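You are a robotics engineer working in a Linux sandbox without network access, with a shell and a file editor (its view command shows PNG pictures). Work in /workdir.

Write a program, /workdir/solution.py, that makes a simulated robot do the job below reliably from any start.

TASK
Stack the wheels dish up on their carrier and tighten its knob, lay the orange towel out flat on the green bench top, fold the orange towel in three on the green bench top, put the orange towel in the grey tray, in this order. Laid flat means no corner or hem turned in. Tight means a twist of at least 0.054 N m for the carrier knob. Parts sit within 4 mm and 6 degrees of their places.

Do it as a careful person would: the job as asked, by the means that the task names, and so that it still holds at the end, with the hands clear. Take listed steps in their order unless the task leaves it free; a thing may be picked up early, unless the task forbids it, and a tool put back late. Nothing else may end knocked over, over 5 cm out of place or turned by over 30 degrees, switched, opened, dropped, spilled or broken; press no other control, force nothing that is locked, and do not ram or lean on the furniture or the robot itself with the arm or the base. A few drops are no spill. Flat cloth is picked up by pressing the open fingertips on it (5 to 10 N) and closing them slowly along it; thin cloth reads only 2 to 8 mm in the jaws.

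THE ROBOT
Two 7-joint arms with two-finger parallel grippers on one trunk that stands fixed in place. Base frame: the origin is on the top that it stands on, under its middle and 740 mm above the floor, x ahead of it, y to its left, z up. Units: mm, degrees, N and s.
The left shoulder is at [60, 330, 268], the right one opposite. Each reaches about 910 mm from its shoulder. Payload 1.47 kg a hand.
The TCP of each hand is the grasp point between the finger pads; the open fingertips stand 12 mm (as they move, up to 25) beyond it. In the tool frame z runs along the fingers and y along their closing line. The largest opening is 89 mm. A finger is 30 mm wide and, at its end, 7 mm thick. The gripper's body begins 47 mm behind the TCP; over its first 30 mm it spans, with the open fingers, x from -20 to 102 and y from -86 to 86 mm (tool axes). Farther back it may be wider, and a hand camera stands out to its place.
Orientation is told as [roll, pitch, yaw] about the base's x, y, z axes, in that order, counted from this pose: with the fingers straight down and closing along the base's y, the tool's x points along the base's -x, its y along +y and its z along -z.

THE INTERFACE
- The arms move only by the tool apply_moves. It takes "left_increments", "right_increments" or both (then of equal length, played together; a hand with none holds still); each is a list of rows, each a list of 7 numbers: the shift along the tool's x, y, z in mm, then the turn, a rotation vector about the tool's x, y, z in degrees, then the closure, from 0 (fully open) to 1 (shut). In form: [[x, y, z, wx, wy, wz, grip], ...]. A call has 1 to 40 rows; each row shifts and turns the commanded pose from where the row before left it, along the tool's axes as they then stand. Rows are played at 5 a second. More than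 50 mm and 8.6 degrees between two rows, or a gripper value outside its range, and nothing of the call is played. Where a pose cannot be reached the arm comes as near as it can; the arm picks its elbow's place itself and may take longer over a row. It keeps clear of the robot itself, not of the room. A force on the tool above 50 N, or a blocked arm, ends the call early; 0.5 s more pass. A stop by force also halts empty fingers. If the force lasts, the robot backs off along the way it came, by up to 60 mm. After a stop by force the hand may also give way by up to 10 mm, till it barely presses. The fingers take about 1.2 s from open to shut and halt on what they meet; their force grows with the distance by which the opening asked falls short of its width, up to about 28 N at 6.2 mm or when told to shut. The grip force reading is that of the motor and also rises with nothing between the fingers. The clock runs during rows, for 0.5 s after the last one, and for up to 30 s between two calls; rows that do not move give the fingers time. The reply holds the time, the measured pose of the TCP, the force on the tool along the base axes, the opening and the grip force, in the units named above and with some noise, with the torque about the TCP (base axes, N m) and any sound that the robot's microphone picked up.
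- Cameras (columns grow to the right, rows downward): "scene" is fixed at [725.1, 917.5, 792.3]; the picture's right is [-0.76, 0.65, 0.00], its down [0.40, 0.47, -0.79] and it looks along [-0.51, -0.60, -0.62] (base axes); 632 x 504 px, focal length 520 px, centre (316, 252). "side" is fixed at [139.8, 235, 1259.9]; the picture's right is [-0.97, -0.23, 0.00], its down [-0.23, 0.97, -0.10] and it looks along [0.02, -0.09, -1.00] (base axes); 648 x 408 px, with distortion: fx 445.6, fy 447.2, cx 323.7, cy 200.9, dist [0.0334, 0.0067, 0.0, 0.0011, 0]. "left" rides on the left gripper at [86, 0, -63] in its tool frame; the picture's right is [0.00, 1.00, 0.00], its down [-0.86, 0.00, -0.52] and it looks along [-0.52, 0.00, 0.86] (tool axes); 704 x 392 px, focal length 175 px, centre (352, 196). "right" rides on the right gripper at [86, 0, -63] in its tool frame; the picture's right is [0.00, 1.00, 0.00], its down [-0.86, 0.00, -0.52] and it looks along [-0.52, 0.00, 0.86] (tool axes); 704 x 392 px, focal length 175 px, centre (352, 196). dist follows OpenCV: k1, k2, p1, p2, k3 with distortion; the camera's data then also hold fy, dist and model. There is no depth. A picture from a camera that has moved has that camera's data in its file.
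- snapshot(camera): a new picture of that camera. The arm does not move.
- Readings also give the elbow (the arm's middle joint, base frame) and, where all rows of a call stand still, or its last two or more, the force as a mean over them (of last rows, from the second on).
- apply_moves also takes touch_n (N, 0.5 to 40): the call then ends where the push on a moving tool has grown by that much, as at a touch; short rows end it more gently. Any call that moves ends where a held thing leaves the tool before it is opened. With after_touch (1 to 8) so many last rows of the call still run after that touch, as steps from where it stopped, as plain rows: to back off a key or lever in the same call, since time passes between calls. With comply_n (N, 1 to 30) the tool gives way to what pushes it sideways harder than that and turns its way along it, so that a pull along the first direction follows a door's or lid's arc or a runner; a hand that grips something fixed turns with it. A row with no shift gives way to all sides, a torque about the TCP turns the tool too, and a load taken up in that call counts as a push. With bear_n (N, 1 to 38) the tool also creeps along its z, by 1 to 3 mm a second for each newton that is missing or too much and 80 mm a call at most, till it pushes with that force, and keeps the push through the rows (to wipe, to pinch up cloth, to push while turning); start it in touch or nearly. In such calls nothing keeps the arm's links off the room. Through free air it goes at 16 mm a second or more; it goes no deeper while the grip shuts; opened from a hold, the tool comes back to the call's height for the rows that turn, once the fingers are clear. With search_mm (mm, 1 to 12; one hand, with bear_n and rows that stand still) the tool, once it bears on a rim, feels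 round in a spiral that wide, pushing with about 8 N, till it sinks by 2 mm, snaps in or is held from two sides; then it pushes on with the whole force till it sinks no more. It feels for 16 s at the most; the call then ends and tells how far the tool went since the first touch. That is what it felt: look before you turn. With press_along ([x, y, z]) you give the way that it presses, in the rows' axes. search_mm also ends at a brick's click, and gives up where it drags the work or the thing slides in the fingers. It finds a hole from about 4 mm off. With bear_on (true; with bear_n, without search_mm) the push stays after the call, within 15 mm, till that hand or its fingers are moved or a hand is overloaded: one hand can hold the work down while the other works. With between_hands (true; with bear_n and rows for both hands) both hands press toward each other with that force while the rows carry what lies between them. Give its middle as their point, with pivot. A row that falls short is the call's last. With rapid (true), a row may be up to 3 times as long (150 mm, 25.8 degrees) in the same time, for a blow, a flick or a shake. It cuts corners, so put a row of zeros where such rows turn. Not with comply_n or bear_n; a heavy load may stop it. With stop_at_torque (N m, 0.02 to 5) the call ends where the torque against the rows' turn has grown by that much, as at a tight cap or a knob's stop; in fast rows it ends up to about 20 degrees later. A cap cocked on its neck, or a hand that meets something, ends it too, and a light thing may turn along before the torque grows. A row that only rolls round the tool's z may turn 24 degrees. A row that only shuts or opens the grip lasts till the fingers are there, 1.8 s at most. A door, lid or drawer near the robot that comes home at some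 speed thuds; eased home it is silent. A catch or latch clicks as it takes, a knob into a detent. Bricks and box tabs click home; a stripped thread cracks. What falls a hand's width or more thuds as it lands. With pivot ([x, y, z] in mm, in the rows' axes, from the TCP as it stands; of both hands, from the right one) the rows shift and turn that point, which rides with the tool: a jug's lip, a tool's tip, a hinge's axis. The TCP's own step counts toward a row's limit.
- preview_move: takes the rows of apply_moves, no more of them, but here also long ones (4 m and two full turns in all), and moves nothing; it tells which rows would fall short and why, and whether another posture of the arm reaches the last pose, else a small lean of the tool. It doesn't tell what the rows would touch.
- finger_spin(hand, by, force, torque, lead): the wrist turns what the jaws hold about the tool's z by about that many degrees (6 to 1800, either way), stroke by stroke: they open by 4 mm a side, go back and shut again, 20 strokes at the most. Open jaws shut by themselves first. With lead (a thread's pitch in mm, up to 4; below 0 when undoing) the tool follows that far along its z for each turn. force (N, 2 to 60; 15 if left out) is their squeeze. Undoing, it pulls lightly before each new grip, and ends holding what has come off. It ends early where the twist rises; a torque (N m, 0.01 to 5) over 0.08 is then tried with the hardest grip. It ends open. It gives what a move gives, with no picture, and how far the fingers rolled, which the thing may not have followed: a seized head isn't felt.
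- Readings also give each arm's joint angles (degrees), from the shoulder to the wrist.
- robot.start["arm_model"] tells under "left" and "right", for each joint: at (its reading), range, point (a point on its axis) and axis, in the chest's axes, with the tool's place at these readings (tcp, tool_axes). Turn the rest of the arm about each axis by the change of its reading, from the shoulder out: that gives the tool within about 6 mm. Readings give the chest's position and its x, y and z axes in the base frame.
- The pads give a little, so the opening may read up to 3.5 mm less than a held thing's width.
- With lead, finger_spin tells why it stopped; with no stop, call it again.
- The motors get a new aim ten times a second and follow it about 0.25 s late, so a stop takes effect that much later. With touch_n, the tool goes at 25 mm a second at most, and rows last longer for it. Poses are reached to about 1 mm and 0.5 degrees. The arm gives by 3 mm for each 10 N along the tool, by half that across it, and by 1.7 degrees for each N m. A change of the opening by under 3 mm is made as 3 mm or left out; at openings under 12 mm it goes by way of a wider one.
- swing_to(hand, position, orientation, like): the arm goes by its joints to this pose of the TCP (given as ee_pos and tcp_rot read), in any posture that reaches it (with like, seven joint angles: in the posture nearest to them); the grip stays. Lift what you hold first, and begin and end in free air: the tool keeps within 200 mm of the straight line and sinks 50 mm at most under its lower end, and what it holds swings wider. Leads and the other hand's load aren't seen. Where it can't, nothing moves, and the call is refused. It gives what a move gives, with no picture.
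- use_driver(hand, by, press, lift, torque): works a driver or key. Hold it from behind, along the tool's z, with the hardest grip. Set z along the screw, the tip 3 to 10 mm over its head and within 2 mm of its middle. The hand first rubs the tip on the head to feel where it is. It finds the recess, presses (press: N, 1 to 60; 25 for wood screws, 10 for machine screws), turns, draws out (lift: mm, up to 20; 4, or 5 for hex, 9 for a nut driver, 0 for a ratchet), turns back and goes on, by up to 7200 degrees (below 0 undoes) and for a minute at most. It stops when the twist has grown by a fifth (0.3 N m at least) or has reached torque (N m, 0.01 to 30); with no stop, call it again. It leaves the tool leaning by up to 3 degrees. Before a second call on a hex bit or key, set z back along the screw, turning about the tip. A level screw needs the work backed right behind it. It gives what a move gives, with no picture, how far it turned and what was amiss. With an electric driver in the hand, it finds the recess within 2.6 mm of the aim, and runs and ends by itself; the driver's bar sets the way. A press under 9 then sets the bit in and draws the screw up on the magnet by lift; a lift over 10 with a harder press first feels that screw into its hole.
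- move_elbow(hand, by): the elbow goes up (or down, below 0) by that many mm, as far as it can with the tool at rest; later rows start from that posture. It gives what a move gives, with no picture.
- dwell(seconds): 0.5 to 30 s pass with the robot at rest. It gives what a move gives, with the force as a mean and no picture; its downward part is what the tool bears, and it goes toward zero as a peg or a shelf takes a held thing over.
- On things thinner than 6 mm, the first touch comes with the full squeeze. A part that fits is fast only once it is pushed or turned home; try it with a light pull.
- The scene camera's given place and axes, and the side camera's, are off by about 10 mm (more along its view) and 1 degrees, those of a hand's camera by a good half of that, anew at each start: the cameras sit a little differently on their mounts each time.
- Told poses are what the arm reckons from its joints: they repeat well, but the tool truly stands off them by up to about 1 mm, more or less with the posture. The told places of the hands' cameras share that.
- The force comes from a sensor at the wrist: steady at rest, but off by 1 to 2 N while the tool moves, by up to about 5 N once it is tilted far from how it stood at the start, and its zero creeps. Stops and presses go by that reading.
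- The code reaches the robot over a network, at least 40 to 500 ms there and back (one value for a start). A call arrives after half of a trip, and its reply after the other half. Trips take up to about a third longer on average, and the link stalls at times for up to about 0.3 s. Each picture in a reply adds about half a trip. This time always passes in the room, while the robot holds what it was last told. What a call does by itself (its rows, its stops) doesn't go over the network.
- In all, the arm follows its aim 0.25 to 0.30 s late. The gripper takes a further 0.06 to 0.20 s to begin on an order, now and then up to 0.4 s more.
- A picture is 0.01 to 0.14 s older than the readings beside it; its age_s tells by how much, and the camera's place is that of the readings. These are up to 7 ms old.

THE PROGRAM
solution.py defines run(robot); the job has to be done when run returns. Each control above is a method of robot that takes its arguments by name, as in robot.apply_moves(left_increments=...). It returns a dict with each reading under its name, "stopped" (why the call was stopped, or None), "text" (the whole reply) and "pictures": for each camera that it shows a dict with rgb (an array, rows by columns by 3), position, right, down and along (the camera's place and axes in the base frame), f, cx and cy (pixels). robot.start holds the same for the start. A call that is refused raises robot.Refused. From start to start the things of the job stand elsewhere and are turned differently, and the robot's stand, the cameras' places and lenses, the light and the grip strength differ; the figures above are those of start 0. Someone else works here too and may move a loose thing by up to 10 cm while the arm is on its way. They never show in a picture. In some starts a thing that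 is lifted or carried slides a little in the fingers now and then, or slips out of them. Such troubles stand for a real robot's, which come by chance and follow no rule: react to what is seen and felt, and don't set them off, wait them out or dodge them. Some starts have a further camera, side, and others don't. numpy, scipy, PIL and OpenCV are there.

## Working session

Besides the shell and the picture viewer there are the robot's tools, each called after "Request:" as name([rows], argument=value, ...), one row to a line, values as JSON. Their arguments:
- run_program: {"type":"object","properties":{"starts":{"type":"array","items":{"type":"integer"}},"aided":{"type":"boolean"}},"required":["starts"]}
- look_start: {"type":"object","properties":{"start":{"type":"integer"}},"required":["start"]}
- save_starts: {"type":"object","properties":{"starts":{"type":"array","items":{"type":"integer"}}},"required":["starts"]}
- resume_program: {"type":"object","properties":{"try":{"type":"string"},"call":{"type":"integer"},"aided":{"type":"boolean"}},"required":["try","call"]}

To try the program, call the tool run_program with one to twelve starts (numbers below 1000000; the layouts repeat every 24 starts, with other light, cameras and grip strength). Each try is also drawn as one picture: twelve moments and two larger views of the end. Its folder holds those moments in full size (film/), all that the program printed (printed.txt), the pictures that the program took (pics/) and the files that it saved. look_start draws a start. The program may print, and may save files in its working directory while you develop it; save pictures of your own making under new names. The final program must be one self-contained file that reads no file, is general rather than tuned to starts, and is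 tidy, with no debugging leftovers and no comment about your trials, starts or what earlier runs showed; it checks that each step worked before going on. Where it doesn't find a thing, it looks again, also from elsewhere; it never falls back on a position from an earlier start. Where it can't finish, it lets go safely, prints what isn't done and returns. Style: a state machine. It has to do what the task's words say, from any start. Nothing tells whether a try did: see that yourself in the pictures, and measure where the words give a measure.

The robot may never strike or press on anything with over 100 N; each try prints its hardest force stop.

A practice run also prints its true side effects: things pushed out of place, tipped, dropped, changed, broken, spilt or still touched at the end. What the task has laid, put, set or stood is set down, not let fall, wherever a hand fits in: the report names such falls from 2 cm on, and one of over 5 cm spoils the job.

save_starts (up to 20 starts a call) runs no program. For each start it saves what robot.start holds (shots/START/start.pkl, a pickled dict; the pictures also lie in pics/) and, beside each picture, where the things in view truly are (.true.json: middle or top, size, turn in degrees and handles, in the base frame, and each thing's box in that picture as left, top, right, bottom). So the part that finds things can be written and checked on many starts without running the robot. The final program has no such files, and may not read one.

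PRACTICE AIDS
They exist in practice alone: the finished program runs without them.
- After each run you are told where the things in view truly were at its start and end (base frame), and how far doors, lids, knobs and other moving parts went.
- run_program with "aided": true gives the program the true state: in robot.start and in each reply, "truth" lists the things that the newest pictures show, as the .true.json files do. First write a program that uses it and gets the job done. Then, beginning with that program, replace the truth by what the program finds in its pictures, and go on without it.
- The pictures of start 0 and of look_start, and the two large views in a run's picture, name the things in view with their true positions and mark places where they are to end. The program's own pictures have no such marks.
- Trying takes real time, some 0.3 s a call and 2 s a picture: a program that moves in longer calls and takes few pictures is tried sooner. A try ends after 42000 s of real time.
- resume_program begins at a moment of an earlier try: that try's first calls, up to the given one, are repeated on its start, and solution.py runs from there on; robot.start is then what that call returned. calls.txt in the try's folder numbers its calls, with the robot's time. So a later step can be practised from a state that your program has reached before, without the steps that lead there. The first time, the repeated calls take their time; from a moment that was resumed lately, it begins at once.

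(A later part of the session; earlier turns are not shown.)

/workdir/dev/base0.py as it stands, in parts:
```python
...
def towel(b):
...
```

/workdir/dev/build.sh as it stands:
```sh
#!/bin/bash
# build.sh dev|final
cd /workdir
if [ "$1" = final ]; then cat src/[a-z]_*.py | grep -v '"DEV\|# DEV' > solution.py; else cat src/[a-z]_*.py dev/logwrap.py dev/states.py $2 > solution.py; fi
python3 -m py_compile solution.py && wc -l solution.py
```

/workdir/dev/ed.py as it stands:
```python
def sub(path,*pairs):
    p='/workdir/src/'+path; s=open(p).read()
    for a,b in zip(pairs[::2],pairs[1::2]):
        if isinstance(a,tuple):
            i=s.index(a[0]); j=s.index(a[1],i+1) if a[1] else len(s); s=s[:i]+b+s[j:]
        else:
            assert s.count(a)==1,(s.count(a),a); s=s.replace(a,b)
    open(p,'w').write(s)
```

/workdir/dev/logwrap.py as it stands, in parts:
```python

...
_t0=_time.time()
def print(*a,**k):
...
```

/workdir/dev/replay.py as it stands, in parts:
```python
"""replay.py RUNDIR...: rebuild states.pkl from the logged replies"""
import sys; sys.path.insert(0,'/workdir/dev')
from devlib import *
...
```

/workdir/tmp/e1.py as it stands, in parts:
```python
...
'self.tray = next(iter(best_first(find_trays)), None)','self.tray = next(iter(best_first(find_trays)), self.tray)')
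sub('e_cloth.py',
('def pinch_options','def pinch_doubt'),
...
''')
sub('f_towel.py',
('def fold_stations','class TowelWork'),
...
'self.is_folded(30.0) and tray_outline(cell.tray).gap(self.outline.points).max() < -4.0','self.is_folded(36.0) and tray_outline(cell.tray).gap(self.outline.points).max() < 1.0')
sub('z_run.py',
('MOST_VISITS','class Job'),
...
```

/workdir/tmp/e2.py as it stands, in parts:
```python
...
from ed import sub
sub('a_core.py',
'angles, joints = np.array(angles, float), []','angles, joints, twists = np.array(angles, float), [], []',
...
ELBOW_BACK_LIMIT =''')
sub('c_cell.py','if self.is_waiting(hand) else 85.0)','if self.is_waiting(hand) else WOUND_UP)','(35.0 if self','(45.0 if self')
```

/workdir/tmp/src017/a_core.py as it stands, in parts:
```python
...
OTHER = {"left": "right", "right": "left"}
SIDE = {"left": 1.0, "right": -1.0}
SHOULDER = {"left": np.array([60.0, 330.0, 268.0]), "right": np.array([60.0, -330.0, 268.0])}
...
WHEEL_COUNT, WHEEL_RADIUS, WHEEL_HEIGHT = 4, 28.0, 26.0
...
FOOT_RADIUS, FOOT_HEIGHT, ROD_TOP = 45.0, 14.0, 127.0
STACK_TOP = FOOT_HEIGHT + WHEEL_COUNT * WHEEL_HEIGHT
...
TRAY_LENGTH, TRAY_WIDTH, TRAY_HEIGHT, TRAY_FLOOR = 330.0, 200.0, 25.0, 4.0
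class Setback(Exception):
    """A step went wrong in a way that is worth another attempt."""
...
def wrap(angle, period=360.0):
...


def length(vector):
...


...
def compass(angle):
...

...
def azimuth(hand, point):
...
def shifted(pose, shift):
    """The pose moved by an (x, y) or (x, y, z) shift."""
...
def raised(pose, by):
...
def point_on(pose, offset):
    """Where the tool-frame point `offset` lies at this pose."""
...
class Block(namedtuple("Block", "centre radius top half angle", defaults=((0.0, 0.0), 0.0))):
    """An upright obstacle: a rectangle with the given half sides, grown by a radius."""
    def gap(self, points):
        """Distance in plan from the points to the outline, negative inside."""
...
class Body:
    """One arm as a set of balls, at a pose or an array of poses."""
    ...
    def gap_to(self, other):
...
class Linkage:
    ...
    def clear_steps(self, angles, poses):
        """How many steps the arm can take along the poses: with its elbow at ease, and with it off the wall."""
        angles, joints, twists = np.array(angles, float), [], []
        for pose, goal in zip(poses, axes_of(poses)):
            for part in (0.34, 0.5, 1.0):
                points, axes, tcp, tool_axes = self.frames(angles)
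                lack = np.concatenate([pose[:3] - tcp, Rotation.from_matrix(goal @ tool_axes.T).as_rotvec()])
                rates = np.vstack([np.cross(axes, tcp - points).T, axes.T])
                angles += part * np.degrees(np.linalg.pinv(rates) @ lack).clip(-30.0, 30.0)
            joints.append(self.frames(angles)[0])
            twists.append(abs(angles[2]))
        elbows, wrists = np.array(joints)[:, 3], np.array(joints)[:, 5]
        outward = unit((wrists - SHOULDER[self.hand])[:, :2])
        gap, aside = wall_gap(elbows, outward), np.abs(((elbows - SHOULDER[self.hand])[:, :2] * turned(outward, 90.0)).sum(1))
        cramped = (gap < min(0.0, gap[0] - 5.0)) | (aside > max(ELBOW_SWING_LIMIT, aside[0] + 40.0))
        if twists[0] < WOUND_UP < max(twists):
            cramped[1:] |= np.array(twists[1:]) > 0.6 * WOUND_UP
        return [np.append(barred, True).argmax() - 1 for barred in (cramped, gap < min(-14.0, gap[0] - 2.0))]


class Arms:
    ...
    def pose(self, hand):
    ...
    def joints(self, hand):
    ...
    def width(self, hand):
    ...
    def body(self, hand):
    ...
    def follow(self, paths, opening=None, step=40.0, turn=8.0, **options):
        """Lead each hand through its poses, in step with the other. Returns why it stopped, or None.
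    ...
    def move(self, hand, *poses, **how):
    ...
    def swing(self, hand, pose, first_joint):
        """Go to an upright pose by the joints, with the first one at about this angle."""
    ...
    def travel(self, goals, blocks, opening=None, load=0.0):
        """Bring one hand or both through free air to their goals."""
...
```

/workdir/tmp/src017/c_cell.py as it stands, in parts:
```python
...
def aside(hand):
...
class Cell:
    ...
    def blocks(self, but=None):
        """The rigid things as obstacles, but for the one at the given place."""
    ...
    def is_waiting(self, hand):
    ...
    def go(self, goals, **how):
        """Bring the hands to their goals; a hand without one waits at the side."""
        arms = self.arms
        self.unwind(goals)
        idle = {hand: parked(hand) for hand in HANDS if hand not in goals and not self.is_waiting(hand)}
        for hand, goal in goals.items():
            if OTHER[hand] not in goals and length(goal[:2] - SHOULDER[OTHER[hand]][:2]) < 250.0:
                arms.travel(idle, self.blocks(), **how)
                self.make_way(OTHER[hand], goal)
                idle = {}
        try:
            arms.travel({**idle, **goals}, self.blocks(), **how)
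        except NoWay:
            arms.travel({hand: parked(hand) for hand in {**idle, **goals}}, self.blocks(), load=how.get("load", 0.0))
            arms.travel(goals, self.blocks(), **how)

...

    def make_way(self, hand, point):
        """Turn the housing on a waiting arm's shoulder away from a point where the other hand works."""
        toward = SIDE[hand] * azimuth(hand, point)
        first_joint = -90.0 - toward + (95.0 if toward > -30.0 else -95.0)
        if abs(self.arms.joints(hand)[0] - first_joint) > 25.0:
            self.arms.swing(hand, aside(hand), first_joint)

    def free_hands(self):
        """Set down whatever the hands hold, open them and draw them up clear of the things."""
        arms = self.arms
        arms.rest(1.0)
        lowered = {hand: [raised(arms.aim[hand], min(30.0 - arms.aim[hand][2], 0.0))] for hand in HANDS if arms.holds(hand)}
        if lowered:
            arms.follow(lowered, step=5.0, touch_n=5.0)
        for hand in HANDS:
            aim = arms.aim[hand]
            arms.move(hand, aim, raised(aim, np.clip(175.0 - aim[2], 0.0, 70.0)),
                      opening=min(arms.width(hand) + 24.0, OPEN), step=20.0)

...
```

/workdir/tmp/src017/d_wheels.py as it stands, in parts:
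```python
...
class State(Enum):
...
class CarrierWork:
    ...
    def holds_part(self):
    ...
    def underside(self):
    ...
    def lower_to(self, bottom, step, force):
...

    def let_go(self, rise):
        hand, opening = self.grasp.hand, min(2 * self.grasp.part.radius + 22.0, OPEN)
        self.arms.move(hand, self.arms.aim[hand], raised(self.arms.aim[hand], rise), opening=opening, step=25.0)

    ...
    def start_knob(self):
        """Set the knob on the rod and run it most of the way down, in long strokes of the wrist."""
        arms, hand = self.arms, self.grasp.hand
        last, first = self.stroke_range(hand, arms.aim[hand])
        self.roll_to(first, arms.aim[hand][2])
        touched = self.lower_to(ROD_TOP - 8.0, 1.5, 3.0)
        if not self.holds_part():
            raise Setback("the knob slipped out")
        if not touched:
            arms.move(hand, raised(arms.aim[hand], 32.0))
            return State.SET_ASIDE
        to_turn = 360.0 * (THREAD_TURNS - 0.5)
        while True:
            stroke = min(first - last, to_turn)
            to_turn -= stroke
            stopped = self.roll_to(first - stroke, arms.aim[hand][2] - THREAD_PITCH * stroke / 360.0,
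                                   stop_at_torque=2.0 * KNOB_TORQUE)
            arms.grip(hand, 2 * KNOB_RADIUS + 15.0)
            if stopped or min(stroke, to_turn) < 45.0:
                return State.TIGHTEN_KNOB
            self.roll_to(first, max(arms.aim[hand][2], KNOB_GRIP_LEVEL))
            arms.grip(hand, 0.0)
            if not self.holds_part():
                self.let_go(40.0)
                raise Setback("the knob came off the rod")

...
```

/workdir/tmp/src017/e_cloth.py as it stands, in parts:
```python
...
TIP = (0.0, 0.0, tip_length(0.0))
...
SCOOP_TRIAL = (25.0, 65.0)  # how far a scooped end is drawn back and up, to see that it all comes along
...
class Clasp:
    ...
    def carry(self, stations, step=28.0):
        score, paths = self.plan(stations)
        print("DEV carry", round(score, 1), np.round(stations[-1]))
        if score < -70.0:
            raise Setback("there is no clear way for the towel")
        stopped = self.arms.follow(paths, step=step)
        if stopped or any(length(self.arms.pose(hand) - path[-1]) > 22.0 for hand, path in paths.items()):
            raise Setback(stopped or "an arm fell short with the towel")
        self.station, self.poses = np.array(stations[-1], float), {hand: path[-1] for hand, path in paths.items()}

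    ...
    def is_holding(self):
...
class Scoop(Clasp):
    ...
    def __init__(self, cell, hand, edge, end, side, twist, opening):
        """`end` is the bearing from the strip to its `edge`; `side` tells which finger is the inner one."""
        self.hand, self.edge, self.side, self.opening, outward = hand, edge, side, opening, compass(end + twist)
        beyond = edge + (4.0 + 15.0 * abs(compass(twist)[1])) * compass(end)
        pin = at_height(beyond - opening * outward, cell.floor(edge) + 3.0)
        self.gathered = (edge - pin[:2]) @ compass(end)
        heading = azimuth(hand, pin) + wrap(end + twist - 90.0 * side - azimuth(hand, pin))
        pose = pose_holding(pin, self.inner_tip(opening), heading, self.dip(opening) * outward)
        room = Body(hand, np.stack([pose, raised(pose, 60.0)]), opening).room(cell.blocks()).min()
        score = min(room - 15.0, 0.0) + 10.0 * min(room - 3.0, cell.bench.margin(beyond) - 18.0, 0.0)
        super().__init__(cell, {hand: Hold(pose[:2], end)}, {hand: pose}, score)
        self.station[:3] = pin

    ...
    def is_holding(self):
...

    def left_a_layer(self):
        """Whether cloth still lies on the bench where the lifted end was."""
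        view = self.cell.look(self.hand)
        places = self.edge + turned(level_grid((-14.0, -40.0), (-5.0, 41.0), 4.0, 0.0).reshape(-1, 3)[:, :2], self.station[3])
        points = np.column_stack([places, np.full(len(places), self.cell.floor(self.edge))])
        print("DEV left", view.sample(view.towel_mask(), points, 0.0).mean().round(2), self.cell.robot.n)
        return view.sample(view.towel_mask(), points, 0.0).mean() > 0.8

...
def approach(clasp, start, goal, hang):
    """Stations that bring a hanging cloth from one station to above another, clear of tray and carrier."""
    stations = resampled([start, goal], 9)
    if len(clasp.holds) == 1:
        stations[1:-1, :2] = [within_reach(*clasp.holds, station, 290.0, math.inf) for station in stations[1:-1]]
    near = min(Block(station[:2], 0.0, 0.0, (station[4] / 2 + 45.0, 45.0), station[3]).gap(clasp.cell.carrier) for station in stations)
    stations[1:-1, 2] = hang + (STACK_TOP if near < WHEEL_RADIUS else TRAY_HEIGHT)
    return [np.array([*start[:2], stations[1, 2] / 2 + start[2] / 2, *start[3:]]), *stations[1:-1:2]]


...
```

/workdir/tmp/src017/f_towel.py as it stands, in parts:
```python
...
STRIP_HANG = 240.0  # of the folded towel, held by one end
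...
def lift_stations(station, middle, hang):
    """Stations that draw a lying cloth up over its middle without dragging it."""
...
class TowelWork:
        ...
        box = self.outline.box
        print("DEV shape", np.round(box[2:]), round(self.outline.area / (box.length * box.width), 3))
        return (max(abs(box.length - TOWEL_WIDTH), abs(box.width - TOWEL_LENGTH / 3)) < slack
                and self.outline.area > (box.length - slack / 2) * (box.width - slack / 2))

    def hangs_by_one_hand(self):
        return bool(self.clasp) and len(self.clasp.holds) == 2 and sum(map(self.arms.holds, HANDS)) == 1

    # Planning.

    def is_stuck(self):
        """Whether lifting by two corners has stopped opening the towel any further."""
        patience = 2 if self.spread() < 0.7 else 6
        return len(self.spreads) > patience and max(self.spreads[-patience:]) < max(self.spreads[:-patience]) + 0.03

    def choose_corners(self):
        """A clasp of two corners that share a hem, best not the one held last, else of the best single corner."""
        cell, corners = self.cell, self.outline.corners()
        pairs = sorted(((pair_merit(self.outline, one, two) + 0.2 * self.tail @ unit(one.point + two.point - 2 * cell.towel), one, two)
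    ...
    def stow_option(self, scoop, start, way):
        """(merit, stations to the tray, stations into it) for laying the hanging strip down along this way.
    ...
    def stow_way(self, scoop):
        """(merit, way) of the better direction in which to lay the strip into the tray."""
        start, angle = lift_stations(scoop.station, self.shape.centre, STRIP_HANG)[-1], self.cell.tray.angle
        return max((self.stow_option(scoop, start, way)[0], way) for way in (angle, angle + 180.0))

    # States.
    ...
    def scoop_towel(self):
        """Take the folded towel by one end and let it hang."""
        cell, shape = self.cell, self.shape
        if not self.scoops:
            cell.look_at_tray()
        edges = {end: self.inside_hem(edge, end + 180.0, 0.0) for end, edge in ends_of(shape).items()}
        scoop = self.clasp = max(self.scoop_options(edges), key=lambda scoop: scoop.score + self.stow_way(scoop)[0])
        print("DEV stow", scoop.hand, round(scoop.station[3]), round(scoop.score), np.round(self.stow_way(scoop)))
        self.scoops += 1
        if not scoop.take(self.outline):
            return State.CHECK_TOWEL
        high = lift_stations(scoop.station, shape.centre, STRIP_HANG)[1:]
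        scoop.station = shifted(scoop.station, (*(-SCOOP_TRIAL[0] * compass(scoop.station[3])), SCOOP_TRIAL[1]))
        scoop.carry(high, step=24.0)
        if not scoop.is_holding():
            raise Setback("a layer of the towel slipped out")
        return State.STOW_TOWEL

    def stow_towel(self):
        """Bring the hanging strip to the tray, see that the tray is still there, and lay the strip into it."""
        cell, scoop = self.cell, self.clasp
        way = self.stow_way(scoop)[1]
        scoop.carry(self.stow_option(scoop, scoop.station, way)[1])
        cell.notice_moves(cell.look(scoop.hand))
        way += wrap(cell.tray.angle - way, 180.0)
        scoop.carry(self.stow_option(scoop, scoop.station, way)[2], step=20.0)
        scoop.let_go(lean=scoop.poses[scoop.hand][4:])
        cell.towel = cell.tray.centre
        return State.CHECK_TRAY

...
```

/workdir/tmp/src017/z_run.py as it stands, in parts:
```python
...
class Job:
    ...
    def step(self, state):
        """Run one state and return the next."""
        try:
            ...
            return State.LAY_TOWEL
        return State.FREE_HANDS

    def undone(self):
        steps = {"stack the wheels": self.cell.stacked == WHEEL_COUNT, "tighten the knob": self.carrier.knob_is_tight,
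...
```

```bash
cd /workdir; python3 dev/replay.py $PWD/runs/017_start{107,115,101,97,98,7,113,102,99} 2>&1 | tail -12
python3 - <<'E'
import sys; sys.path.insert(0,'/workdir/dev')
from ed import sub
sub('d_wheels.py',
'''        touched = self.lower_to(ROD_TOP - 8.0, 1.5, 3.0)
        if not self.holds_part():
            raise Setback("the knob slipped out")
        if not touched:
''','''        touched = self.lower_to(ROD_TOP - 8.0, 1.5, 3.0)
        print("DEV knob", self.underside().round(1))
        if touched and self.holds_part() and self.underside() > ROD_TOP - 2.5:
            arms.move(hand, *[arms.aim[hand]] * 5, bear_n=4.0, search_mm=3.0)
            arms.aim[hand] = arms.pose(hand)
            print("DEV knob", self.underside().round(1))
        if not self.holds_part():
            raise Setback("the knob slipped out")
        if not touched or self.underside() > ROD_TOP - 2.0:
''')
E
GO='{"until":["CHECK_CARRIER","FREE_HANDS","SET_ASIDE"]}' python3 dev/rs.py 017_start100 102
```

```text
/workdir/runs/017_start107 330 330
/workdir/runs/017_start115 342 342
/workdir/runs/017_start101 347 347
/workdir/runs/017_start97 322 322
/workdir/runs/017_start98 349 349
/workdir/runs/017_start7 331 331
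/workdir/runs/017_start113 313 313
/workdir/runs/017_start102 276 276
/workdir/runs/017_start99 253 253
2192 solution.py
START_KNOB
```

Request:
resume_program(try="017_start100", call=102, aided=true)

```text
start 100: the program ran to its end; ended at 267 s after 37 calls; force stops 1, the hardest at 50 N; side effects: none; picture: runs/018_start100/film.png
truly, at the start (base frame, mm): wheel carrier middle [255.0, -54.0, 64.0], turned 163.0 degrees; dish wheel middle [375.0, -88.0, 13.0], turned 176.0 degrees; dish wheel middle [414.0, 238.0, 13.0], turned 67.0 degrees; dish wheel middle [114.0, -20.0, 13.0], turned 115.0 degrees; dish wheel middle [382.0, 45.0, 13.0], turned 124.0 degrees; carrier knob middle [497.0, 39.0, 9.0], turned 114.0 degrees; orange towel middle [309.0, -283.0, 18.0], its own corners [[263.0, -345.0, 1.0], [210.0, -261.0, 1.0], [409.0, -270.0, 1.0], [319.0, -315.0, 6.0]], 30% lying open; green bench top top [180.0, -220.0, 0.0], turned 90.0 degrees; grey tray top [194.0, -545.0, 4.0], turned 95.0 degrees; grey tray middle [194.0, -545.0, 13.0], turned 95.0 degrees
truly, at the end (base frame, mm): wheel carrier middle [251.0, -48.0, 64.0], turned 109.0 degrees; dish wheel middle [250.0, -49.0, 27.0], turned 121.0 degrees; dish wheel middle [251.0, -48.0, 79.0], turned 13.0 degrees; dish wheel middle [250.0, -48.0, 105.0], turned 65.0 degrees; dish wheel middle [251.0, -48.0, 53.0], turned 69.0 degrees; carrier knob middle [251.0, -48.0, 126.0], turned -152.0 degrees; orange towel middle [309.0, -283.0, 18.0], its own corners [[263.0, -345.0, 1.0], [210.0, -261.0, 1.0], [409.0, -270.0, 1.0], [319.0, -315.0, 6.0]], 30% lying open; green bench top top [180.0, -220.0, 0.0], turned 90.0 degrees; grey tray top [194.0, -545.0,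 4.0], turned 95.0 degrees; grey tray middle [194.0, -545.0, 13.0], turned 95.0 degrees
```

```bash
cd /workdir; cat runs/018_start100/log.txt; python3 dev/show.py 018_start100 103 140 l | cut -c1-330; cat runs/018_start100/printed.txt | head
```

```text
DEV START_KNOB 103 158.0 4 [252.17613831 -51.95001296]
DEV knob 127.5
DEV knob 123.5
DEV TIGHTEN_KNOB 132 242.0 4 [252.17613831 -51.95001296]
DEV end CHECK_CARRIER 139
103 t=158 dwell seconds=0.5 |l [252.6 -52.3 161.1] [0 0 139] w30.0 F[0.4 0.0 0.2] Tz0.01 g23  
104 t=160 apply_ left=6 rapid=True |l [252.7 -52.3 161.3] [0 0 -89] w30.0 F[0.5 -0.1 -0.2] Tz-0.01 g21  
105 t=162 apply_ left=9 touch_n=3.0 |l [252.8 -52.6 156.5] [0 0 -89] w30.0 F[0.2 -0.4 0.4] Tz0.0 g22 stopped in row 6 (left hand): the force on the tool changed by as much 
106 t=179 apply_ left=5 bear_n=4.0 search_mm=3.0 |l [248.2 -49.8 152.5] [-0 0 -90] w29.6 F[0.2 -3.8 3.2] Tz-0.02 g22  the left tool went since the first touch: [-4.6, 2.5, -3.9]
107 t=182 apply_ left=14 rapid=True stop_at_torque=0.16 |l [247.5 -49.1 152.2] [0 1 -33] w29.6 F[-3.4 1.5 7.7] Tz-0.01 g22  
108 t=185 apply_ left=1 |l [246.3 -48.4 151.7] [0 1 -33] w43.9 F[0.5 -0.2 0.2] Tz-0.01 g0  
109 t=188 apply_ left=14 rapid=True |l [248.8 -48.0 148.6] [-0 1 -87] w43.9 F[0.3 -0.5 -0.1] Tz-0.01 g0  
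110 t=189 apply_ left=1 |l [247.8 -48.3 148.7] [-0 1 -87] w30.0 F[-2.1 -0.4 1.2] Tz0.0 g22  
111 t=193 apply_ left=14 rapid=True stop_at_torque=0.16 |l [248.9 -47.6 147.6] [0 1 -33] w30.0 F[-1.0 2.0 2.7] Tz0.0 g21  
112 t=194 apply_ left=1 |l [248.7 -48.0 147.2] [0 1 -33] w43.6 F[0.4 -0.4 0.1] Tz-0.01 g0  
113 t=198 apply_ left=14 rapid=True |l [248.6 -48.1 147.1] [-0 1 -87] w43.6 F[0.3 -0.3 -0.2] Tz-0.01 g0  
114 t=199 apply_ left=1 |l [248.2 -48.2 147.0] [-1 1 -87] w29.6 F[-2.2 -0.4 -0.2] Tz-0.01 g22  
115 t=202 apply_ left=14 rapid=True stop_at_torque=0.16 |l [249.2 -48.2 146.2] [0 1 -33] w29.2 F[1.2 -0.2 0.5] Tz-0.01 g22  
116 t=204 apply_ left=1 |l [248.9 -48.2 145.9] [0 1 -33] w44.5 F[0.4 -0.2 -0.2] Tz0.0 g0  
117 t=207 apply_ left=14 rapid=True |l [248.6 -48.3 145.4] [-0 1 -87] w44.5 F[0.6 -0.4 -0.1] Tz0.0 g0  
118 t=209 apply_ left=1 |l [248.2 -48.6 145.3] [-1 1 -87] w28.9 F[-2.1 -0.5 0.3] Tz-0.01 g22  
119 t=212 apply_ left=14 rapid=True stop_at_torque=0.16 |l [248.7 -48.7 144.8] [0 1 -33] w28.9 F[0.4 0.6 0.5] Tz-0.01 g22  
120 t=213 apply_ left=1 |l [248.4 -48.6 144.5] [0 1 -33] w43.9 F[0.3 0.2 0.0] Tz-0.01 g0  
121 t=217 apply_ left=14 rapid=True |l [249.5 -48.2 146.2] [-1 1 -87] w43.9 F[0.5 -0.2 0.5] Tz0.0 g0  
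122 t=218 apply_ left=1 |l [248.3 -48.3 146.3] [-1 1 -87] w29.6 F[-2.0 -0.7 0.1] Tz-0.01 g22  
123 t=222 apply_ left=14 rapid=True stop_at_torque=0.16 |l [248.6 -48.1 145.2] [0 1 -33] w29.6 F[-0.4 1.2 3.2] Tz0.01 g22  
124 t=223 apply_ left=1 |l [248.7 -48.1 144.0] [0 1 -33] w44.5 F[0.7 -0.3 0.3] Tz0.0 g0  
125 t=227 apply_ left=14 rapid=True |l [248.9 -47.8 146.1] [-0 1 -87] w44.5 F[0.2 0.2 0.1] Tz0.0 g0  
126 t=228 apply_ left=1 |l [247.9 -48.2 146.2] [-1 1 -87] w30.0 F[-1.8 -0.9 0.3] Tz0.0 g22  
127 t=232 apply_ left=14 rapid=True stop_at_torque=0.16 |l [248.5 -48.3 145.4] [0 1 -33] w30.0 F[-0.9 1.1 3.0] Tz0.0 g22  
128 t=233 apply_ left=1 |l [248.9 -48.2 143.8] [0 1 -33] w43.6 F[0.5 -0.3 0.1] Tz0.0 g0  
129 t=236 apply_ left=14 rapid=True |l [248.5 -47.3 145.8] [-0 1 -87] w43.6 F[0.4 -0.4 -0.1] Tz0.0 g0  
130 t=238 apply_ left=1 |l [248.1 -47.9 146.1] [-0 1 -87] w30.0 F[-2.2 0.3 0.6] Tz0.0 g22  
131 t=241 apply_ left=11 rapid=True stop_at_torque=0.16 |l [248.8 -47.9 145.3] [1 0 21] w30.0 F[-0.9 1.1 2.5] Tz0.0 g22  
132 t=242 apply_ left=1 |l [248.9 -47.8 144.4] [1 0 21] w43.9 F[0.5 -0.4 0.1] Tz0.0 g0  
133 t=243 apply_ left=2 rapid=True |l [252.8 -49.8 181.7] [0 0 21] w62.0 F[0.5 -0.3 0.0] Tz-0.01 g0  
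134 t=244 apply_ left=1 |l [252.6 -49.9 181.4] [0 0 21] w62.0 F[0.5 -0.3 -0.1] Tz-0.01 g0  
135 t=245 apply_ left=1 |l [252.0 -51.9 184.9] [0 0 20] w62.0 F[0.1 -0.5 -0.1] Tz-0.01 g0  
136 t=247 apply_ left=8 touch_n=4.0 |l [252.4 -52.0 145.3] [0 0 20] w62.0 F[0.5 -0.2 0.0] Tz0.0 g0  
137 t=249 apply_ left=5 rapid=True |l [252.4 -52.0 145.3] [0 -0 119] w62.0 F[0.0 -0.1 0.4] Tz0.0 g0  
138 t=265 finger hand=left by=900 force=15 torque=0.08 lead=1.25 |l [250.3 -49.5 145.6] [0 0 70] w44.5 F[0.6 -0.2 0.2] Tz-0.01 g0 the twist at the wrist rose to the torque asked for fingers rolled: 105.0; strokes: 3
139 t=266 apply_ left=3 |l [250.4 -49.0 185.4] [0 0 71] w51.2 F[0.5 -0.2 0.3] Tz0.0 g0  
```

```bash
cd /workdir; python3 - <<'E'
import sys; sys.path.insert(0,'/workdir/dev')
from ed import sub
sub('d_wheels.py',
('        touched = self.lower_to(ROD_TOP - 8.0, 1.5, 3.0)','        to_turn = 360.0'),
'''        if not self.find_rod():
            arms.move(hand, raised(arms.aim[hand], 32.0))
            return State.SET_ASIDE
''',
'''    def let_go(self, rise):''','''    def find_rod(self):
        """Dab the knob down at places round the aim until the rod's tip goes into its bore."""
        hand = self.grasp.hand
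        over = self.arms.aim[hand]
        for offset in [(0.0, 0.0), *(1.3 * compass(np.arange(0.0, 720.0, 144.0))), *(2.4 * compass(np.arange(30.0, 360.0, 45.0)))]:
            self.arms.move(hand, shifted(over, offset))
            if not self.lower_to(ROD_TOP - 9.0, 1.5, 5.0) or not self.holds_part():
                return False
            print("DEV knob", self.underside().round(1))
            if self.underside() < ROD_TOP - 2.5:
                return True
        return False

    def let_go(self, rise):''')
E
python3 dev/tale.py 017 101 97 98; grep -v "^DEV" runs/017_start101/log.txt; python3 dev/rs.py 017_start101 | tr ' ' '\n' | tail -32 | tr '\n' ' '
```

```text
101 {SET_ASIDE: stopped in row 21 (left hand): the held thing left the tool} @293.1 37 |#163 s180 84 |#181 s227 95 (10) d45 96 (41) d45 98 (-3) FOLD#228 33 260x118 SC#238 w6.6 w6.3 STOW#248 {STOW_TOWEL: an arm fell short} 18 170x137 |#264 s163 24 |#289 one s0 35 |#299 miss 34 |#309 s120 37 |#335 one s0 {Not done: lay the towel out flat, fold the towel in three, put the tow}
97 @302.6 31 |#149 s227 81 |#169 s235 72 |#183 s225 96 (3) d45 98 (-4) FOLD#212 33 261x117 SC#222 w6.8 w6.5 STOW#233 {STOW_TOWEL: there is no room for the elbow} 18 149x136 |#264 onemiss 18 |#274 s352 52 |#296 s228 88 (82) d45 {Not done: lay the towel out flat, fold the towel in three, put the tow}
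98 {BRING_OVER_ROD: stopped in row 11 (right hand): the held thing left th} {BRING_OVER_ROD: stopped in row 10 (right hand): the held thing left th} @398.9 36 |#190 s203 {LAY_TOWEL: there is no room for the elbow} 25 |#230 s352 {LAY_TOWEL: there is no room for the elbow} 31 |#261 one s0 42 |#279 40 |#285 s112 67 |#301 s130 {LAY_TOWEL: there is no room for the elbow} 23 |#339 22 {Not done: lay the towel out flat, fold the towel in three, put the tow}
SET_ASIDE: stopped in row 21 (left hand): the held thing left the tool; the commanded pose is now the measured one
STOW_TOWEL: an arm fell short
Not done: lay the towel out flat, fold the towel in three, put the towel in the tray
CHECK_CARRIER#159 CHECK_TOWEL#161 LIFT_TOWEL#163 LAY_TOWEL#176 CHECK_TOWEL#179 LIFT_TOWEL#181 LAY_TOWEL#189 CHECK_TOWEL#191 SMOOTH_TOWEL#199 CHECK_TOWEL#206 SMOOTH_TOWEL#213 CHECK_TOWEL#220 FOLD_TOWEL#228 CHECK_TOWEL#235 SCOOP_TOWEL#238 STOW_TOWEL#248 FREE_HANDS#251 SURVEY#255 CHECK_TOWEL#261 LIFT_TOWEL#264 LAY_TOWEL#281 CHECK_TOWEL#284 LIFT_TOWEL#289 LAY_TOWEL#294 CHECK_TOWEL#297 LIFT_TOWEL#299 CHECK_TOWEL#307 LIFT_TOWEL#309 LAY_TOWEL#327 CHECK_TOWEL#330 LIFT_TOWEL#335 LAY_TOWEL#341 
```

```bash
cd /workdir; python3 dev/show.py 017_start101 239 253 lrj | cut -c1-420; sed -n '/SCOOP_TOWEL 238/,/FREE_HANDS 251/p' runs/017_start101/log.txt;  python3 dev/show.py 017_start97 228 240 lrj | cut -c1-330
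```

```text
239 t=502 apply_ right=7 rapid=True |r [335.9 -209.1 259.8] [-0 -0 -111] w33.9 J[15 -35 7 143 4 72 -50] E[-63 -356 538]  
240 snap camera=right  
241 t=507 apply_ right=11 left=11 rapid=True |l [519.0 157.1 82.9] [4 -0 164] w56.0 J[1 17 19 123 -2 41 5] E[191 311 534] |r [362.3 -638.2 240.0] [0 -0 134] w56.0 J[-26 -8 -18 123 -3 65 3] E[61 -349 565]  
242 snap camera=left  
243 t=509 apply_ left=9 |l [520.5 156.2 23.8] [4 -0 164] w56.0 J[3 24 17 124 -6 33 7] E[226 307 514]  
244 t=510 apply_ left=1 |l [520.7 156.6 23.4] [3 -0 164] w56.3 J[3 25 17 124 -6 33 7] E[227 306 514]  
245 t=514 apply_ left=12 |l [514.2 133.4 26.6] [8 0 163] w6.6 J[0 25 21 124 -1 32 3] E[227 310 513]  
246 t=516 apply_ left=5 |l [498.3 114.3 89.9] [8 0 164] w6.3 J[1 15 23 124 3 40 5] E[184 308 538]  
247 snap camera=left  
248 t=518 apply_ left=10 |l [445.3 71.1 274.2] [0 0 163] w6.3 J[8 -3 25 112 1 70 16] E[88 303 563]  
249 t=523 apply_ left=17 |l [133.6 -152.1 293.4] [1 7 101] w5.9 J[32 -6 47 113 7 64 -3] E[43 295 563]  left hand out of reach, approached as far as the arm can: row 17 (row 17: the arm would meet the other arm; short by 18.0 mm and 5.0 degrees)
250 snap camera=left  
251 t=524 apply_ left=28 |l [133.8 -152.1 293.5] [2 7 101] w5.9 J[32 -6 47 113 7 64 -3] E[43 295 563]  left hand out of reach, approached as far as the arm can: row 1 (row 1: the arm would meet the other arm; short by 12.0 mm and 3.0 degrees)
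252 t=526 dwell seconds=1.0 |l [133.8 -152.1 293.4] [2 7 101] w5.9 J[32 -6 47 113 7 64 -3] E[43 295 563] |r [362.1 -638.2 240.1] [0 -0 134] w56.0 J[-26 -8 -18 123 -3 65 3] E[61 -349 565]  
253 t=526 apply_ left=40 touch_n=5.0 |l [134.0 -152.1 287.5] [2 7 101] w5.9 J[32 -6 47 114 7 63 -3] E[44 295 563]  left hand out of reach, approached as far as the arm can: row 2 (row 2: the arm would meet the other arm; short by 4.0 mm and 0.0 degrees)
DEV SCOOP_TOWEL 238 500.1 4 [419.75256934 410.19315732]
DEV stow left 54 0 [ -1. -12.]
DEV pinch [array([520., 156.,  23., -16.,   1.,   3.])]
DEV scoop 6.6
DEV scoop 6.3
DEV left 0.0 247
DEV carry 0.0 [446.  71. 250.  54.   0.]
DEV STOW_TOWEL 248 518.4 4 [419.75256934 410.19315732]
DEV carry -0.1 [ 120. -168.  272.  -12.    0.]
DEV carry -0.1 [ 416. -231.    7.  -12.    0.]
STOW_TOWEL: an arm fell short
DEV FREE_HANDS 251 523.9 4 [419.75256934 410.19315732]
228 t=540 apply_ right=1 |r [480.5 98.1 23.6] [4 0 160] w56.4 J[20 48 34 90 -32 56 84] E[282 -220 432]  
229 t=541 apply_ right=1 |r [480.5 98.0 23.6] [3 0 160] w56.7 J[20 48 34 90 -32 55 84] E[282 -220 433]  
230 t=544 apply_ right=12 |r [473.0 76.0 27.5] [8 0 160] w6.8 J[20 46 33 91 -31 60 84] E[277 -221 440]  
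231 t=546 apply_ right=5 |r [456.1 56.2 89.5] [8 0 160] w6.5 J[16 36 36 98 -26 63 82] E[249 -244 482]  
232 snap camera=right  
233 t=549 apply_ right=10 |r [399.4 16.3 274.0] [0 0 160] w6.5 J[-1 2 47 108 -2 71 67] E[107 -292 560]  
234 t=552 apply_ right=11 |r [306.0 -146.1 381.8] [-0 0 146] w6.5 J[-4 -38 26 120 16 94 52] E[-79 -296 529]  
235 t=554 move_e hand=right by=250 |l [358.5 639.8 239.1] [-0 0 -134] w34.1 J[-2 -11 -42 124 -8 65 7] E[43 365 563] |r [306.5 -146.1 381.8] [-0 0 146] w6.5 J[30 -32 4 121 2 91 68] E[-38 -382 544]  right hand out of reach, approached as far as the arm can: row 1
236 t=557 apply_ right=12 |r [333.6 -378.3 381.8] [-3 -3 134] w5.9 J[18 -40 -20 124 -9 94 49] E[-79 -395 523]  
237 t=558 move_e hand=right by=250 |l [358.5 639.8 239.1] [-0 0 -134] w34.1 J[-2 -11 -42 124 -8 65 7] E[43 365 563] |r [334.0 -378.1 382.2] [-3 -3 134] w5.9 J[9 -38 -14 124 -5 94 44] E[-78 -365 529]  right hand out of reach, approached as far as the arm can: row 1
238 t=559 apply_ right=1 |r [319.2 -392.1 381.8] [-6 -6 133] w5.9 J[8 -41 -18 124 -3 95 42] E[-89 -367 523]  
239 t=561 move_e hand=right by=250 |l [358.5 639.8 239.1] [-0 0 -134] w34.1 J[-2 -11 -42 124 -8 65 7] E[43 365 563] |r [319.5 -391.7 381.6] [-6 -6 133] w5.9 J[-4 -39 -10 124 1 95 35] E[-83 -329 529]  right hand out of reach, approached as far as the arm can: row 1
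240 t=562 apply_ right=1 |r [303.7 -405.0 382.3] [-8 -8 133] w5.9 J[-5 -40 -14 125 2 97 32] E[-90 -331 525]  
```

```bash
cd /workdir; python3 - <<'E'
import sys; sys.path.insert(0,'/workdir/dev')
from ed import sub
sub('a_core.py','gap < min(-14.0, gap[0] - 2.0)','gap < min(-32.0, gap[0] - 2.0)')
sub('c_cell.py',
'''length(goal[:2] - SHOULDER[OTHER[hand]][:2]) < 250.0:
                arms.travel(idle, self.blocks(), **how)
                self.make_way(OTHER[hand], goal)''','''length(goal[:2] - SHOULDER[OTHER[hand]][:2]) < 300.0:
                arms.travel(idle, self.blocks(), **how)
                self.make_way(hand, goal[None])''',
('    def make_way(self','    def free_hands'),'''    def make_way(self, hand, poses):
        """Turn the housing on the waiting arm's shoulder away if this hand comes close to it at these poses."""
        arms, waiting = self.arms, OTHER[hand]
        margins = np.minimum(Body(hand, poses, arms.width(hand)).gap_to(arms.body(waiting)) - 35.0,
                             length(poses[:, :2] - SHOULDER[waiting][:2]) - 250.0)
        toward = SIDE[waiting] * azimuth(waiting, poses[margins.argmin()])
        first_joint = -90.0 - toward + (95.0 if toward > -30.0 else -95.0)
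        if margins.min() < 0.0 and self.is_waiting(waiting) and abs(arms.joints(waiting)[0] - first_joint) > 25.0:
            print("DEV make way", waiting, round(first_joint))
            arms.swing(waiting, aside(waiting), first_joint)

''')
sub('e_cloth.py',
'''        stopped = self.arms.follow(paths, step=step)
''','''        if len(paths) == 1:
            self.cell.make_way(*next(iter(paths.items())))
        stopped = self.arms.follow(paths, step=step)
''',
'''        self.hand, self.edge, self.side, self.opening, outward = hand, edge, side, opening, compass(end + twist)
''','''        self.hand, self.edge, self.side, self.opening, outward = hand, edge, side, opening, compass(end + twist)
        self.ways_tried = []  # of laying it down
''',
'''    def left_a_layer(self):''','''    def go_on_from_here(self):
        pose = self.poses[self.hand] = self.arms.aim[self.hand]
        self.station = np.array([*point_on(pose, TIP), pose[3] - self.to_hem[self.hand], 0.0])

    def left_a_layer(self):''',
('    near = min(Block(station[:2]','    return [np.array([*start[:2]'),
'''    near = [Block(station[:2], 0.0, 0.0, (station[4] / 2 + 45.0, 45.0), station[3]).gap(clasp.cell.carrier) < WHEEL_RADIUS
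            for station in stations]
    stations[1:-1, 2] = hang + np.where(np.convolve(near, np.ones(5), "same")[1:-1] > 0, STACK_TOP, TRAY_HEIGHT)
''')
sub('f_towel.py',
'''        return max((self.stow_option(scoop, start, way)[0], way) for way in (angle, angle + 180.0))
''','''        return max((self.stow_option(scoop, start, way)[0] - 60.0 * sum(abs(wrap(way - tried)) < 90.0 for tried in scoop.ways_tried), way)
                   for way in (angle, angle + 180.0))
''',
'''    # Planning.

    def is_stuck''','''    def may_stow_again(self):
        return self.clasp.is_holding() and len(self.clasp.ways_tried) < 4

    # Planning.

    def is_stuck''',
'''        high = lift_stations(scoop.station, shape.centre, STRIP_HANG)[1:]
        scoop.station = shifted(scoop.station, (*(-SCOOP_TRIAL[0] * compass(scoop.station[3])), SCOOP_TRIAL[1]))
''','''        high = lift_stations(scoop.station, shape.centre, STRIP_HANG)[1:]
        scoop.go_on_from_here()
''',
'''        way = self.stow_way(scoop)[1]
''','''        scoop.go_on_from_here()
        way = self.stow_way(scoop)[1]
        scoop.ways_tried.append(way)
''')
sub('z_run.py','''        return State.FREE_HANDS

    def undone''','''        if state in (State.SCOOP_TOWEL, State.STOW_TOWEL) and self.towel.may_stow_again():
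            return State.STOW_TOWEL
        return State.FREE_HANDS

    def undone''')
E
cat dev/slips.py; python3 dev/slips.py 017 016 015 014 2>&1 | cut -c1-200; cat tmp/att.py dev/parts.py
```

```text
import sys; sys.path.insert(0,'/workdir/dev')
from devlib import *
for R in sys.argv[1:]:
  for f in sorted(glob.glob(f'/workdir/runs/{R}_start*/calls.json')):
    run=os.path.dirname(f); C=calls(run); w={'left':0,'right':0}; out=[]
    for i,c in enumerate(C):
        r=c['r']
        if 'held thing left' in (r.get('stopped') or '') and r['clock']<900:
            h='left' if '(left' in r['stopped'] else 'right'; what='wheel' if w[h]>45 else 'knob' if w[h]>20 else 'towel'
            after=''
            if what!='towel':
                T=[t for d in C[i:i+16] for t in d['r'].get('truth',[]) if 'centre' in t and t['name'].endswith(what) and t.get('tilt',0)>5]
                after=str({(t['tilt'],tuple(int(x) for x in t['centre'])) for t in T} or 'upright')
            out.append(f"#{c['n']} t{r['clock']:.0f} {what} z{r[h+'_ee_pos'][2]:.0f} {after}")
        for h in w:
            if h+'_gripper_width' in r: w[h]=r[h+'_gripper_width']
    if out: print(os.path.basename(run),'; '.join(out)[:300])
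017_start101 #104 t155 knob z76 {(38, (471, 250, 13))}
017_start113 #39 t68 wheel z208 upright; #217 t486 towel z390 
017_start115 #69 t134 wheel z133 {(180, (324, 371, 13))}
017_start7 #123 t204 knob z130 upright; #208 t426 towel z70 
017_start98 #91 t154 wheel z134 upright; #118 t204 wheel z180 upright
016_start100 #34 t50 wheel z141 upright
016_start114 #35 t55 wheel z80 upright; #66 t102 wheel z158 upright; #86 t150 wheel z119 {(180, (528, 308, 13)), (180, (529, 308, 13))}
016_start7 #52 t83 wheel z167 {(180, (274, 252, 13))}
016_start9 #121 t205 knob z73 {(178, (374, 127, 9)), (180, (374, 126, 9))}
import sys; sys.path.insert(0,'/workdir/dev')
from devlib import *
S=load()
src='''
def hole(view, centre):
    places = level_grid(centre - 10.0, centre + 10.1, 0.5, KNOB_HEIGHT)
    red = view.sample(view.red, places, 0.0)
    dark = np.ones((1,))
    around = cv2.morphologyEx(red, cv2.MORPH_CLOSE, cv2.getStructuringElement(cv2.MORPH_ELLIPSE, (19, 19)))
    ratio = cv2.GaussianBlur(red / (around + 1.0), (0, 0), 2.0)
    return places.reshape(-1, 3)[ratio.argmin(), :2], ratio.min()
def dish(view, centre, z=HUB_HEIGHT):
    yellow = view.red + view.green - 2 * view.blue
    return ring_share(view, yellow, centre, 15.0, z) / max(ring_share(view, yellow, centre, r, z) for r in (20.,21.,22.,23.))
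'''
exec(src,S.__dict__)
W={0:[],180:[]}
for run in sorted(glob.glob('/workdir/runs/017_start*')):
    M=[l for l in open(run+'/log.txt') if 'mounts' in l]; M=eval(M[0][11:]) if M else None
    for f,cam,last,tr,n in shots(run):
        if cam not in S.HANDS or n==0: continue
        v=None; mk=lambda:S.View(pic(f),np.array(M[cam]) if M else np.zeros(6))
        for t in tr:
            if 'centre' not in t: continue
            c=np.array(t['centre'])
            if t['name']=='carrier knob' and c[2]<16:
                v=v or mk(); d=S.length(v.position-c)
                if not v.shows(c) or not v.is_above(c) or d<130 or d>(470 if t['tilt']>5 else 200): continue
                fit=S.fit_knob(v,c[:2]); fit=S.fit_knob(v,fit.centre); h,ratio=S.hole(v,fit.centre); away=fit.centre-v.position[:2]; slope=S.length(away)/(v.position[2]-18)
                print(run[-9:],n,'d%.0f'%d,'true',t['tilt'],'share %.2f grown %.1f'%(fit.share,fit.grown),'err',(fit.centre-c[:2]).round(),'slope %.2f'%slope,'hole',S.turned(h-fit.centre,-S.bearing(away)).round(1),'%.2f'%ratio)
            if t['name']=='dish wheel' and c[2]<16:
                v=v or mk(); d=S.length(v.position-c)
                if not v.shows(c) or not v.is_above(c): continue
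                fit=S.fit_hub(v,c[:2])
                if t['tilt']>5: print('   wheel',n,'d%.0f'%d,'share %.2f grown %.1f'%(fit.share,fit.grown),(fit.centre-c[:2]).round(1),round(float(S.dish(v,fit.centre)),2))
                elif fit.share>.6: W[0].append((round(float(S.dish(v,fit.centre)),2),round(d)))
print(sorted(W[0])[:12],len(W[0]))
"""parts.py run:call:name[:x:y] ... : rectified 90 mm patches round a part"""
import sys; sys.path.insert(0,'/workdir/dev')
from devlib import *
S=load(); ims=[]
for a in sys.argv[1:]:
    run,n,name,*xy=a.split(':'); f,cam,last,tr,n=[x for x in shots(f'/workdir/runs/{run}') if x[4]>=int(n) and x[1] not in('scene','side')][0]
    v=S.View(pic(f)); T=[x for x in tr if x['name'].endswith(name) and 'centre' in x]
    t=min(T,key=lambda t:S.length(np.array(t['centre'][:2])-[float(q) for q in xy]) if xy else -t['tilt']); c=np.array(t['centre'][:2]); R=45 if name=='wheel' else 30
    g=S.level_grid(c-R,c+R-.01,R/130,t['foot_top_z'][1]); px=v.project(g).astype(np.float32); im=cv2.remap(cv2.imread(f),px,None,cv2.INTER_CUBIC); im=np.ascontiguousarray(im.transpose(1,0,2)[::-1,::-1])[:260,:260].copy()
    cv2.putText(im,f"{run[9:]} #{n} tilt{t['tilt']} d{S.length(v.position-t['centre']):.0f}",(4,14),0,.5,(255,255,255)); ims.append(im)
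cv2.imwrite('/workdir/tmp/b.png',grid(ims,5))
```

```bash
cd /workdir; diff -r tmp/src017 src | grep -c '^[<>]'; grep -n "find_rod\|may_stow_again\|go_on_from_here\|def make_way\|-32.0" src/*.py; dev/build.sh dev; python3 tmp/att.py 2>&1 | cut -c1-150 | grep -v "true 0 " | head -70
```

```text
62
src/a_core.py:313:        return [np.append(barred, True).argmax() - 1 for barred in (cramped, gap < min(-32.0, gap[0] - 2.0))]
src/c_cell.py:84:    def make_way(self, hand, poses):
src/d_wheels.py:143:    def find_rod(self):
src/d_wheels.py:262:        if not self.find_rod():
src/e_cloth.py:254:    def go_on_from_here(self):
src/f_towel.py:120:    def may_stow_again(self):
src/f_towel.py:300:        scoop.go_on_from_here()
src/f_towel.py:309:        scoop.go_on_from_here()
src/z_run.py:54:        if state in (State.SCOOP_TOWEL, State.STOW_TOWEL) and self.towel.may_stow_again():
2203 solution.py
_start100 167 d138 true 45 share 0.61 grown 0.6 err [-7.  0.] slope 1.41 hole [-5.1 -3.2] 0.35
_start107 164 d439 true 180 share 1.00 grown -2.6 err [6. 1.] slope 0.66 hole [1.1 0.2] 0.83
_start107 172 d145 true 180 share 0.92 grown -1.7 err [4. 4.] slope 0.74 hole [2.1 0.1] 0.30
   wheel 75 d406 share 1.00 grown 2.5 [-0.1 -0.3] 0.72
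   wheel 87 d151 share 0.89 grown 1.9 [ 0.5 -3. ] 0.54
_start115 159 d446 true 90 share 0.80 grown -2.3 err [ -7. -13.] slope 0.72 hole [-6.4 11.1] 0.75
_start115 165 d373 true 90 share 0.72 grown -2.3 err [-1. -9.] slope 1.14 hole [-12.4   6.8] 0.75
_start115 171 d418 true 90 share 0.90 grown -3.0 err [-12.  -4.] slope 0.58 hole [-8.6 11.2] 0.68
_start115 177 d341 true 90 share 0.67 grown -1.2 err [-7. -5.] slope 0.96 hole [-11.7   0.5] 0.70
_start115 179 d143 true 90 share 0.78 grown -0.6 err [-10.  -2.] slope 0.81 hole [-9.9 10.1] 0.56
_start115 205 d413 true 180 share 1.00 grown -1.8 err [-2.  7.] slope 0.51 hole [ 0.5 -0.2] 0.75
_start115 211 d457 true 180 share 0.70 grown -1.3 err [-2. -1.] slope 0.71 hole [-10.   -1.3] 0.77
_start115 215 d259 true 180 share 1.00 grown -0.5 err [-1.  8.] slope 0.11 hole [0.6 0.3] 0.33
_start115 217 d153 true 180 share 1.00 grown -1.2 err [-2.  0.] slope 0.79 hole [2.8 0.2] 0.37
[(0.94, 144), (0.97, 141), (0.97, 323), (0.98, 140), (1.0, 152), (1.01, 157), (1.02, 157), (1.02, 245), (1.03, 139), (1.04, 134), (1.04, 237), (1.04, 
```

```bash
cd /workdir; python3 dev/parts.py 017_start107:172:knob 017_start115:217:knob 017_start115:215:knob 017_start115:179:knob 017_start100:167:knob 017_start101:115:knob 017_start101:120:knob 017_start102:137:knob 017_start99:110:knob 017_start108:100:knob 017_start115:87:wheel 017_start115:75:wheel 017_start102:28:wheel 017_start99:28:wheel 017_start108:28:wheel; python3 dev/rs.py 017_start101 | tr ' ' '\n' | sed -n 18,36p | tr '\n' ' '
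```

```text
CHECK_CARRIER#94 PICK_PART#96 SET_ASIDE#103 FREE_HANDS#104 SURVEY#107 CHECK_CARRIER#116 PICK_PART#118 BRING_OVER_ROD#125 START_KNOB#128 TIGHTEN_KNOB#156 CHECK_CARRIER#159 CHECK_TOWEL#161 LIFT_TOWEL#163 LAY_TOWEL#176 CHECK_TOWEL#179 LIFT_TOWEL#181 LAY_TOWEL#189 CHECK_TOWEL#191 SMOOTH_TOWEL#199 
```

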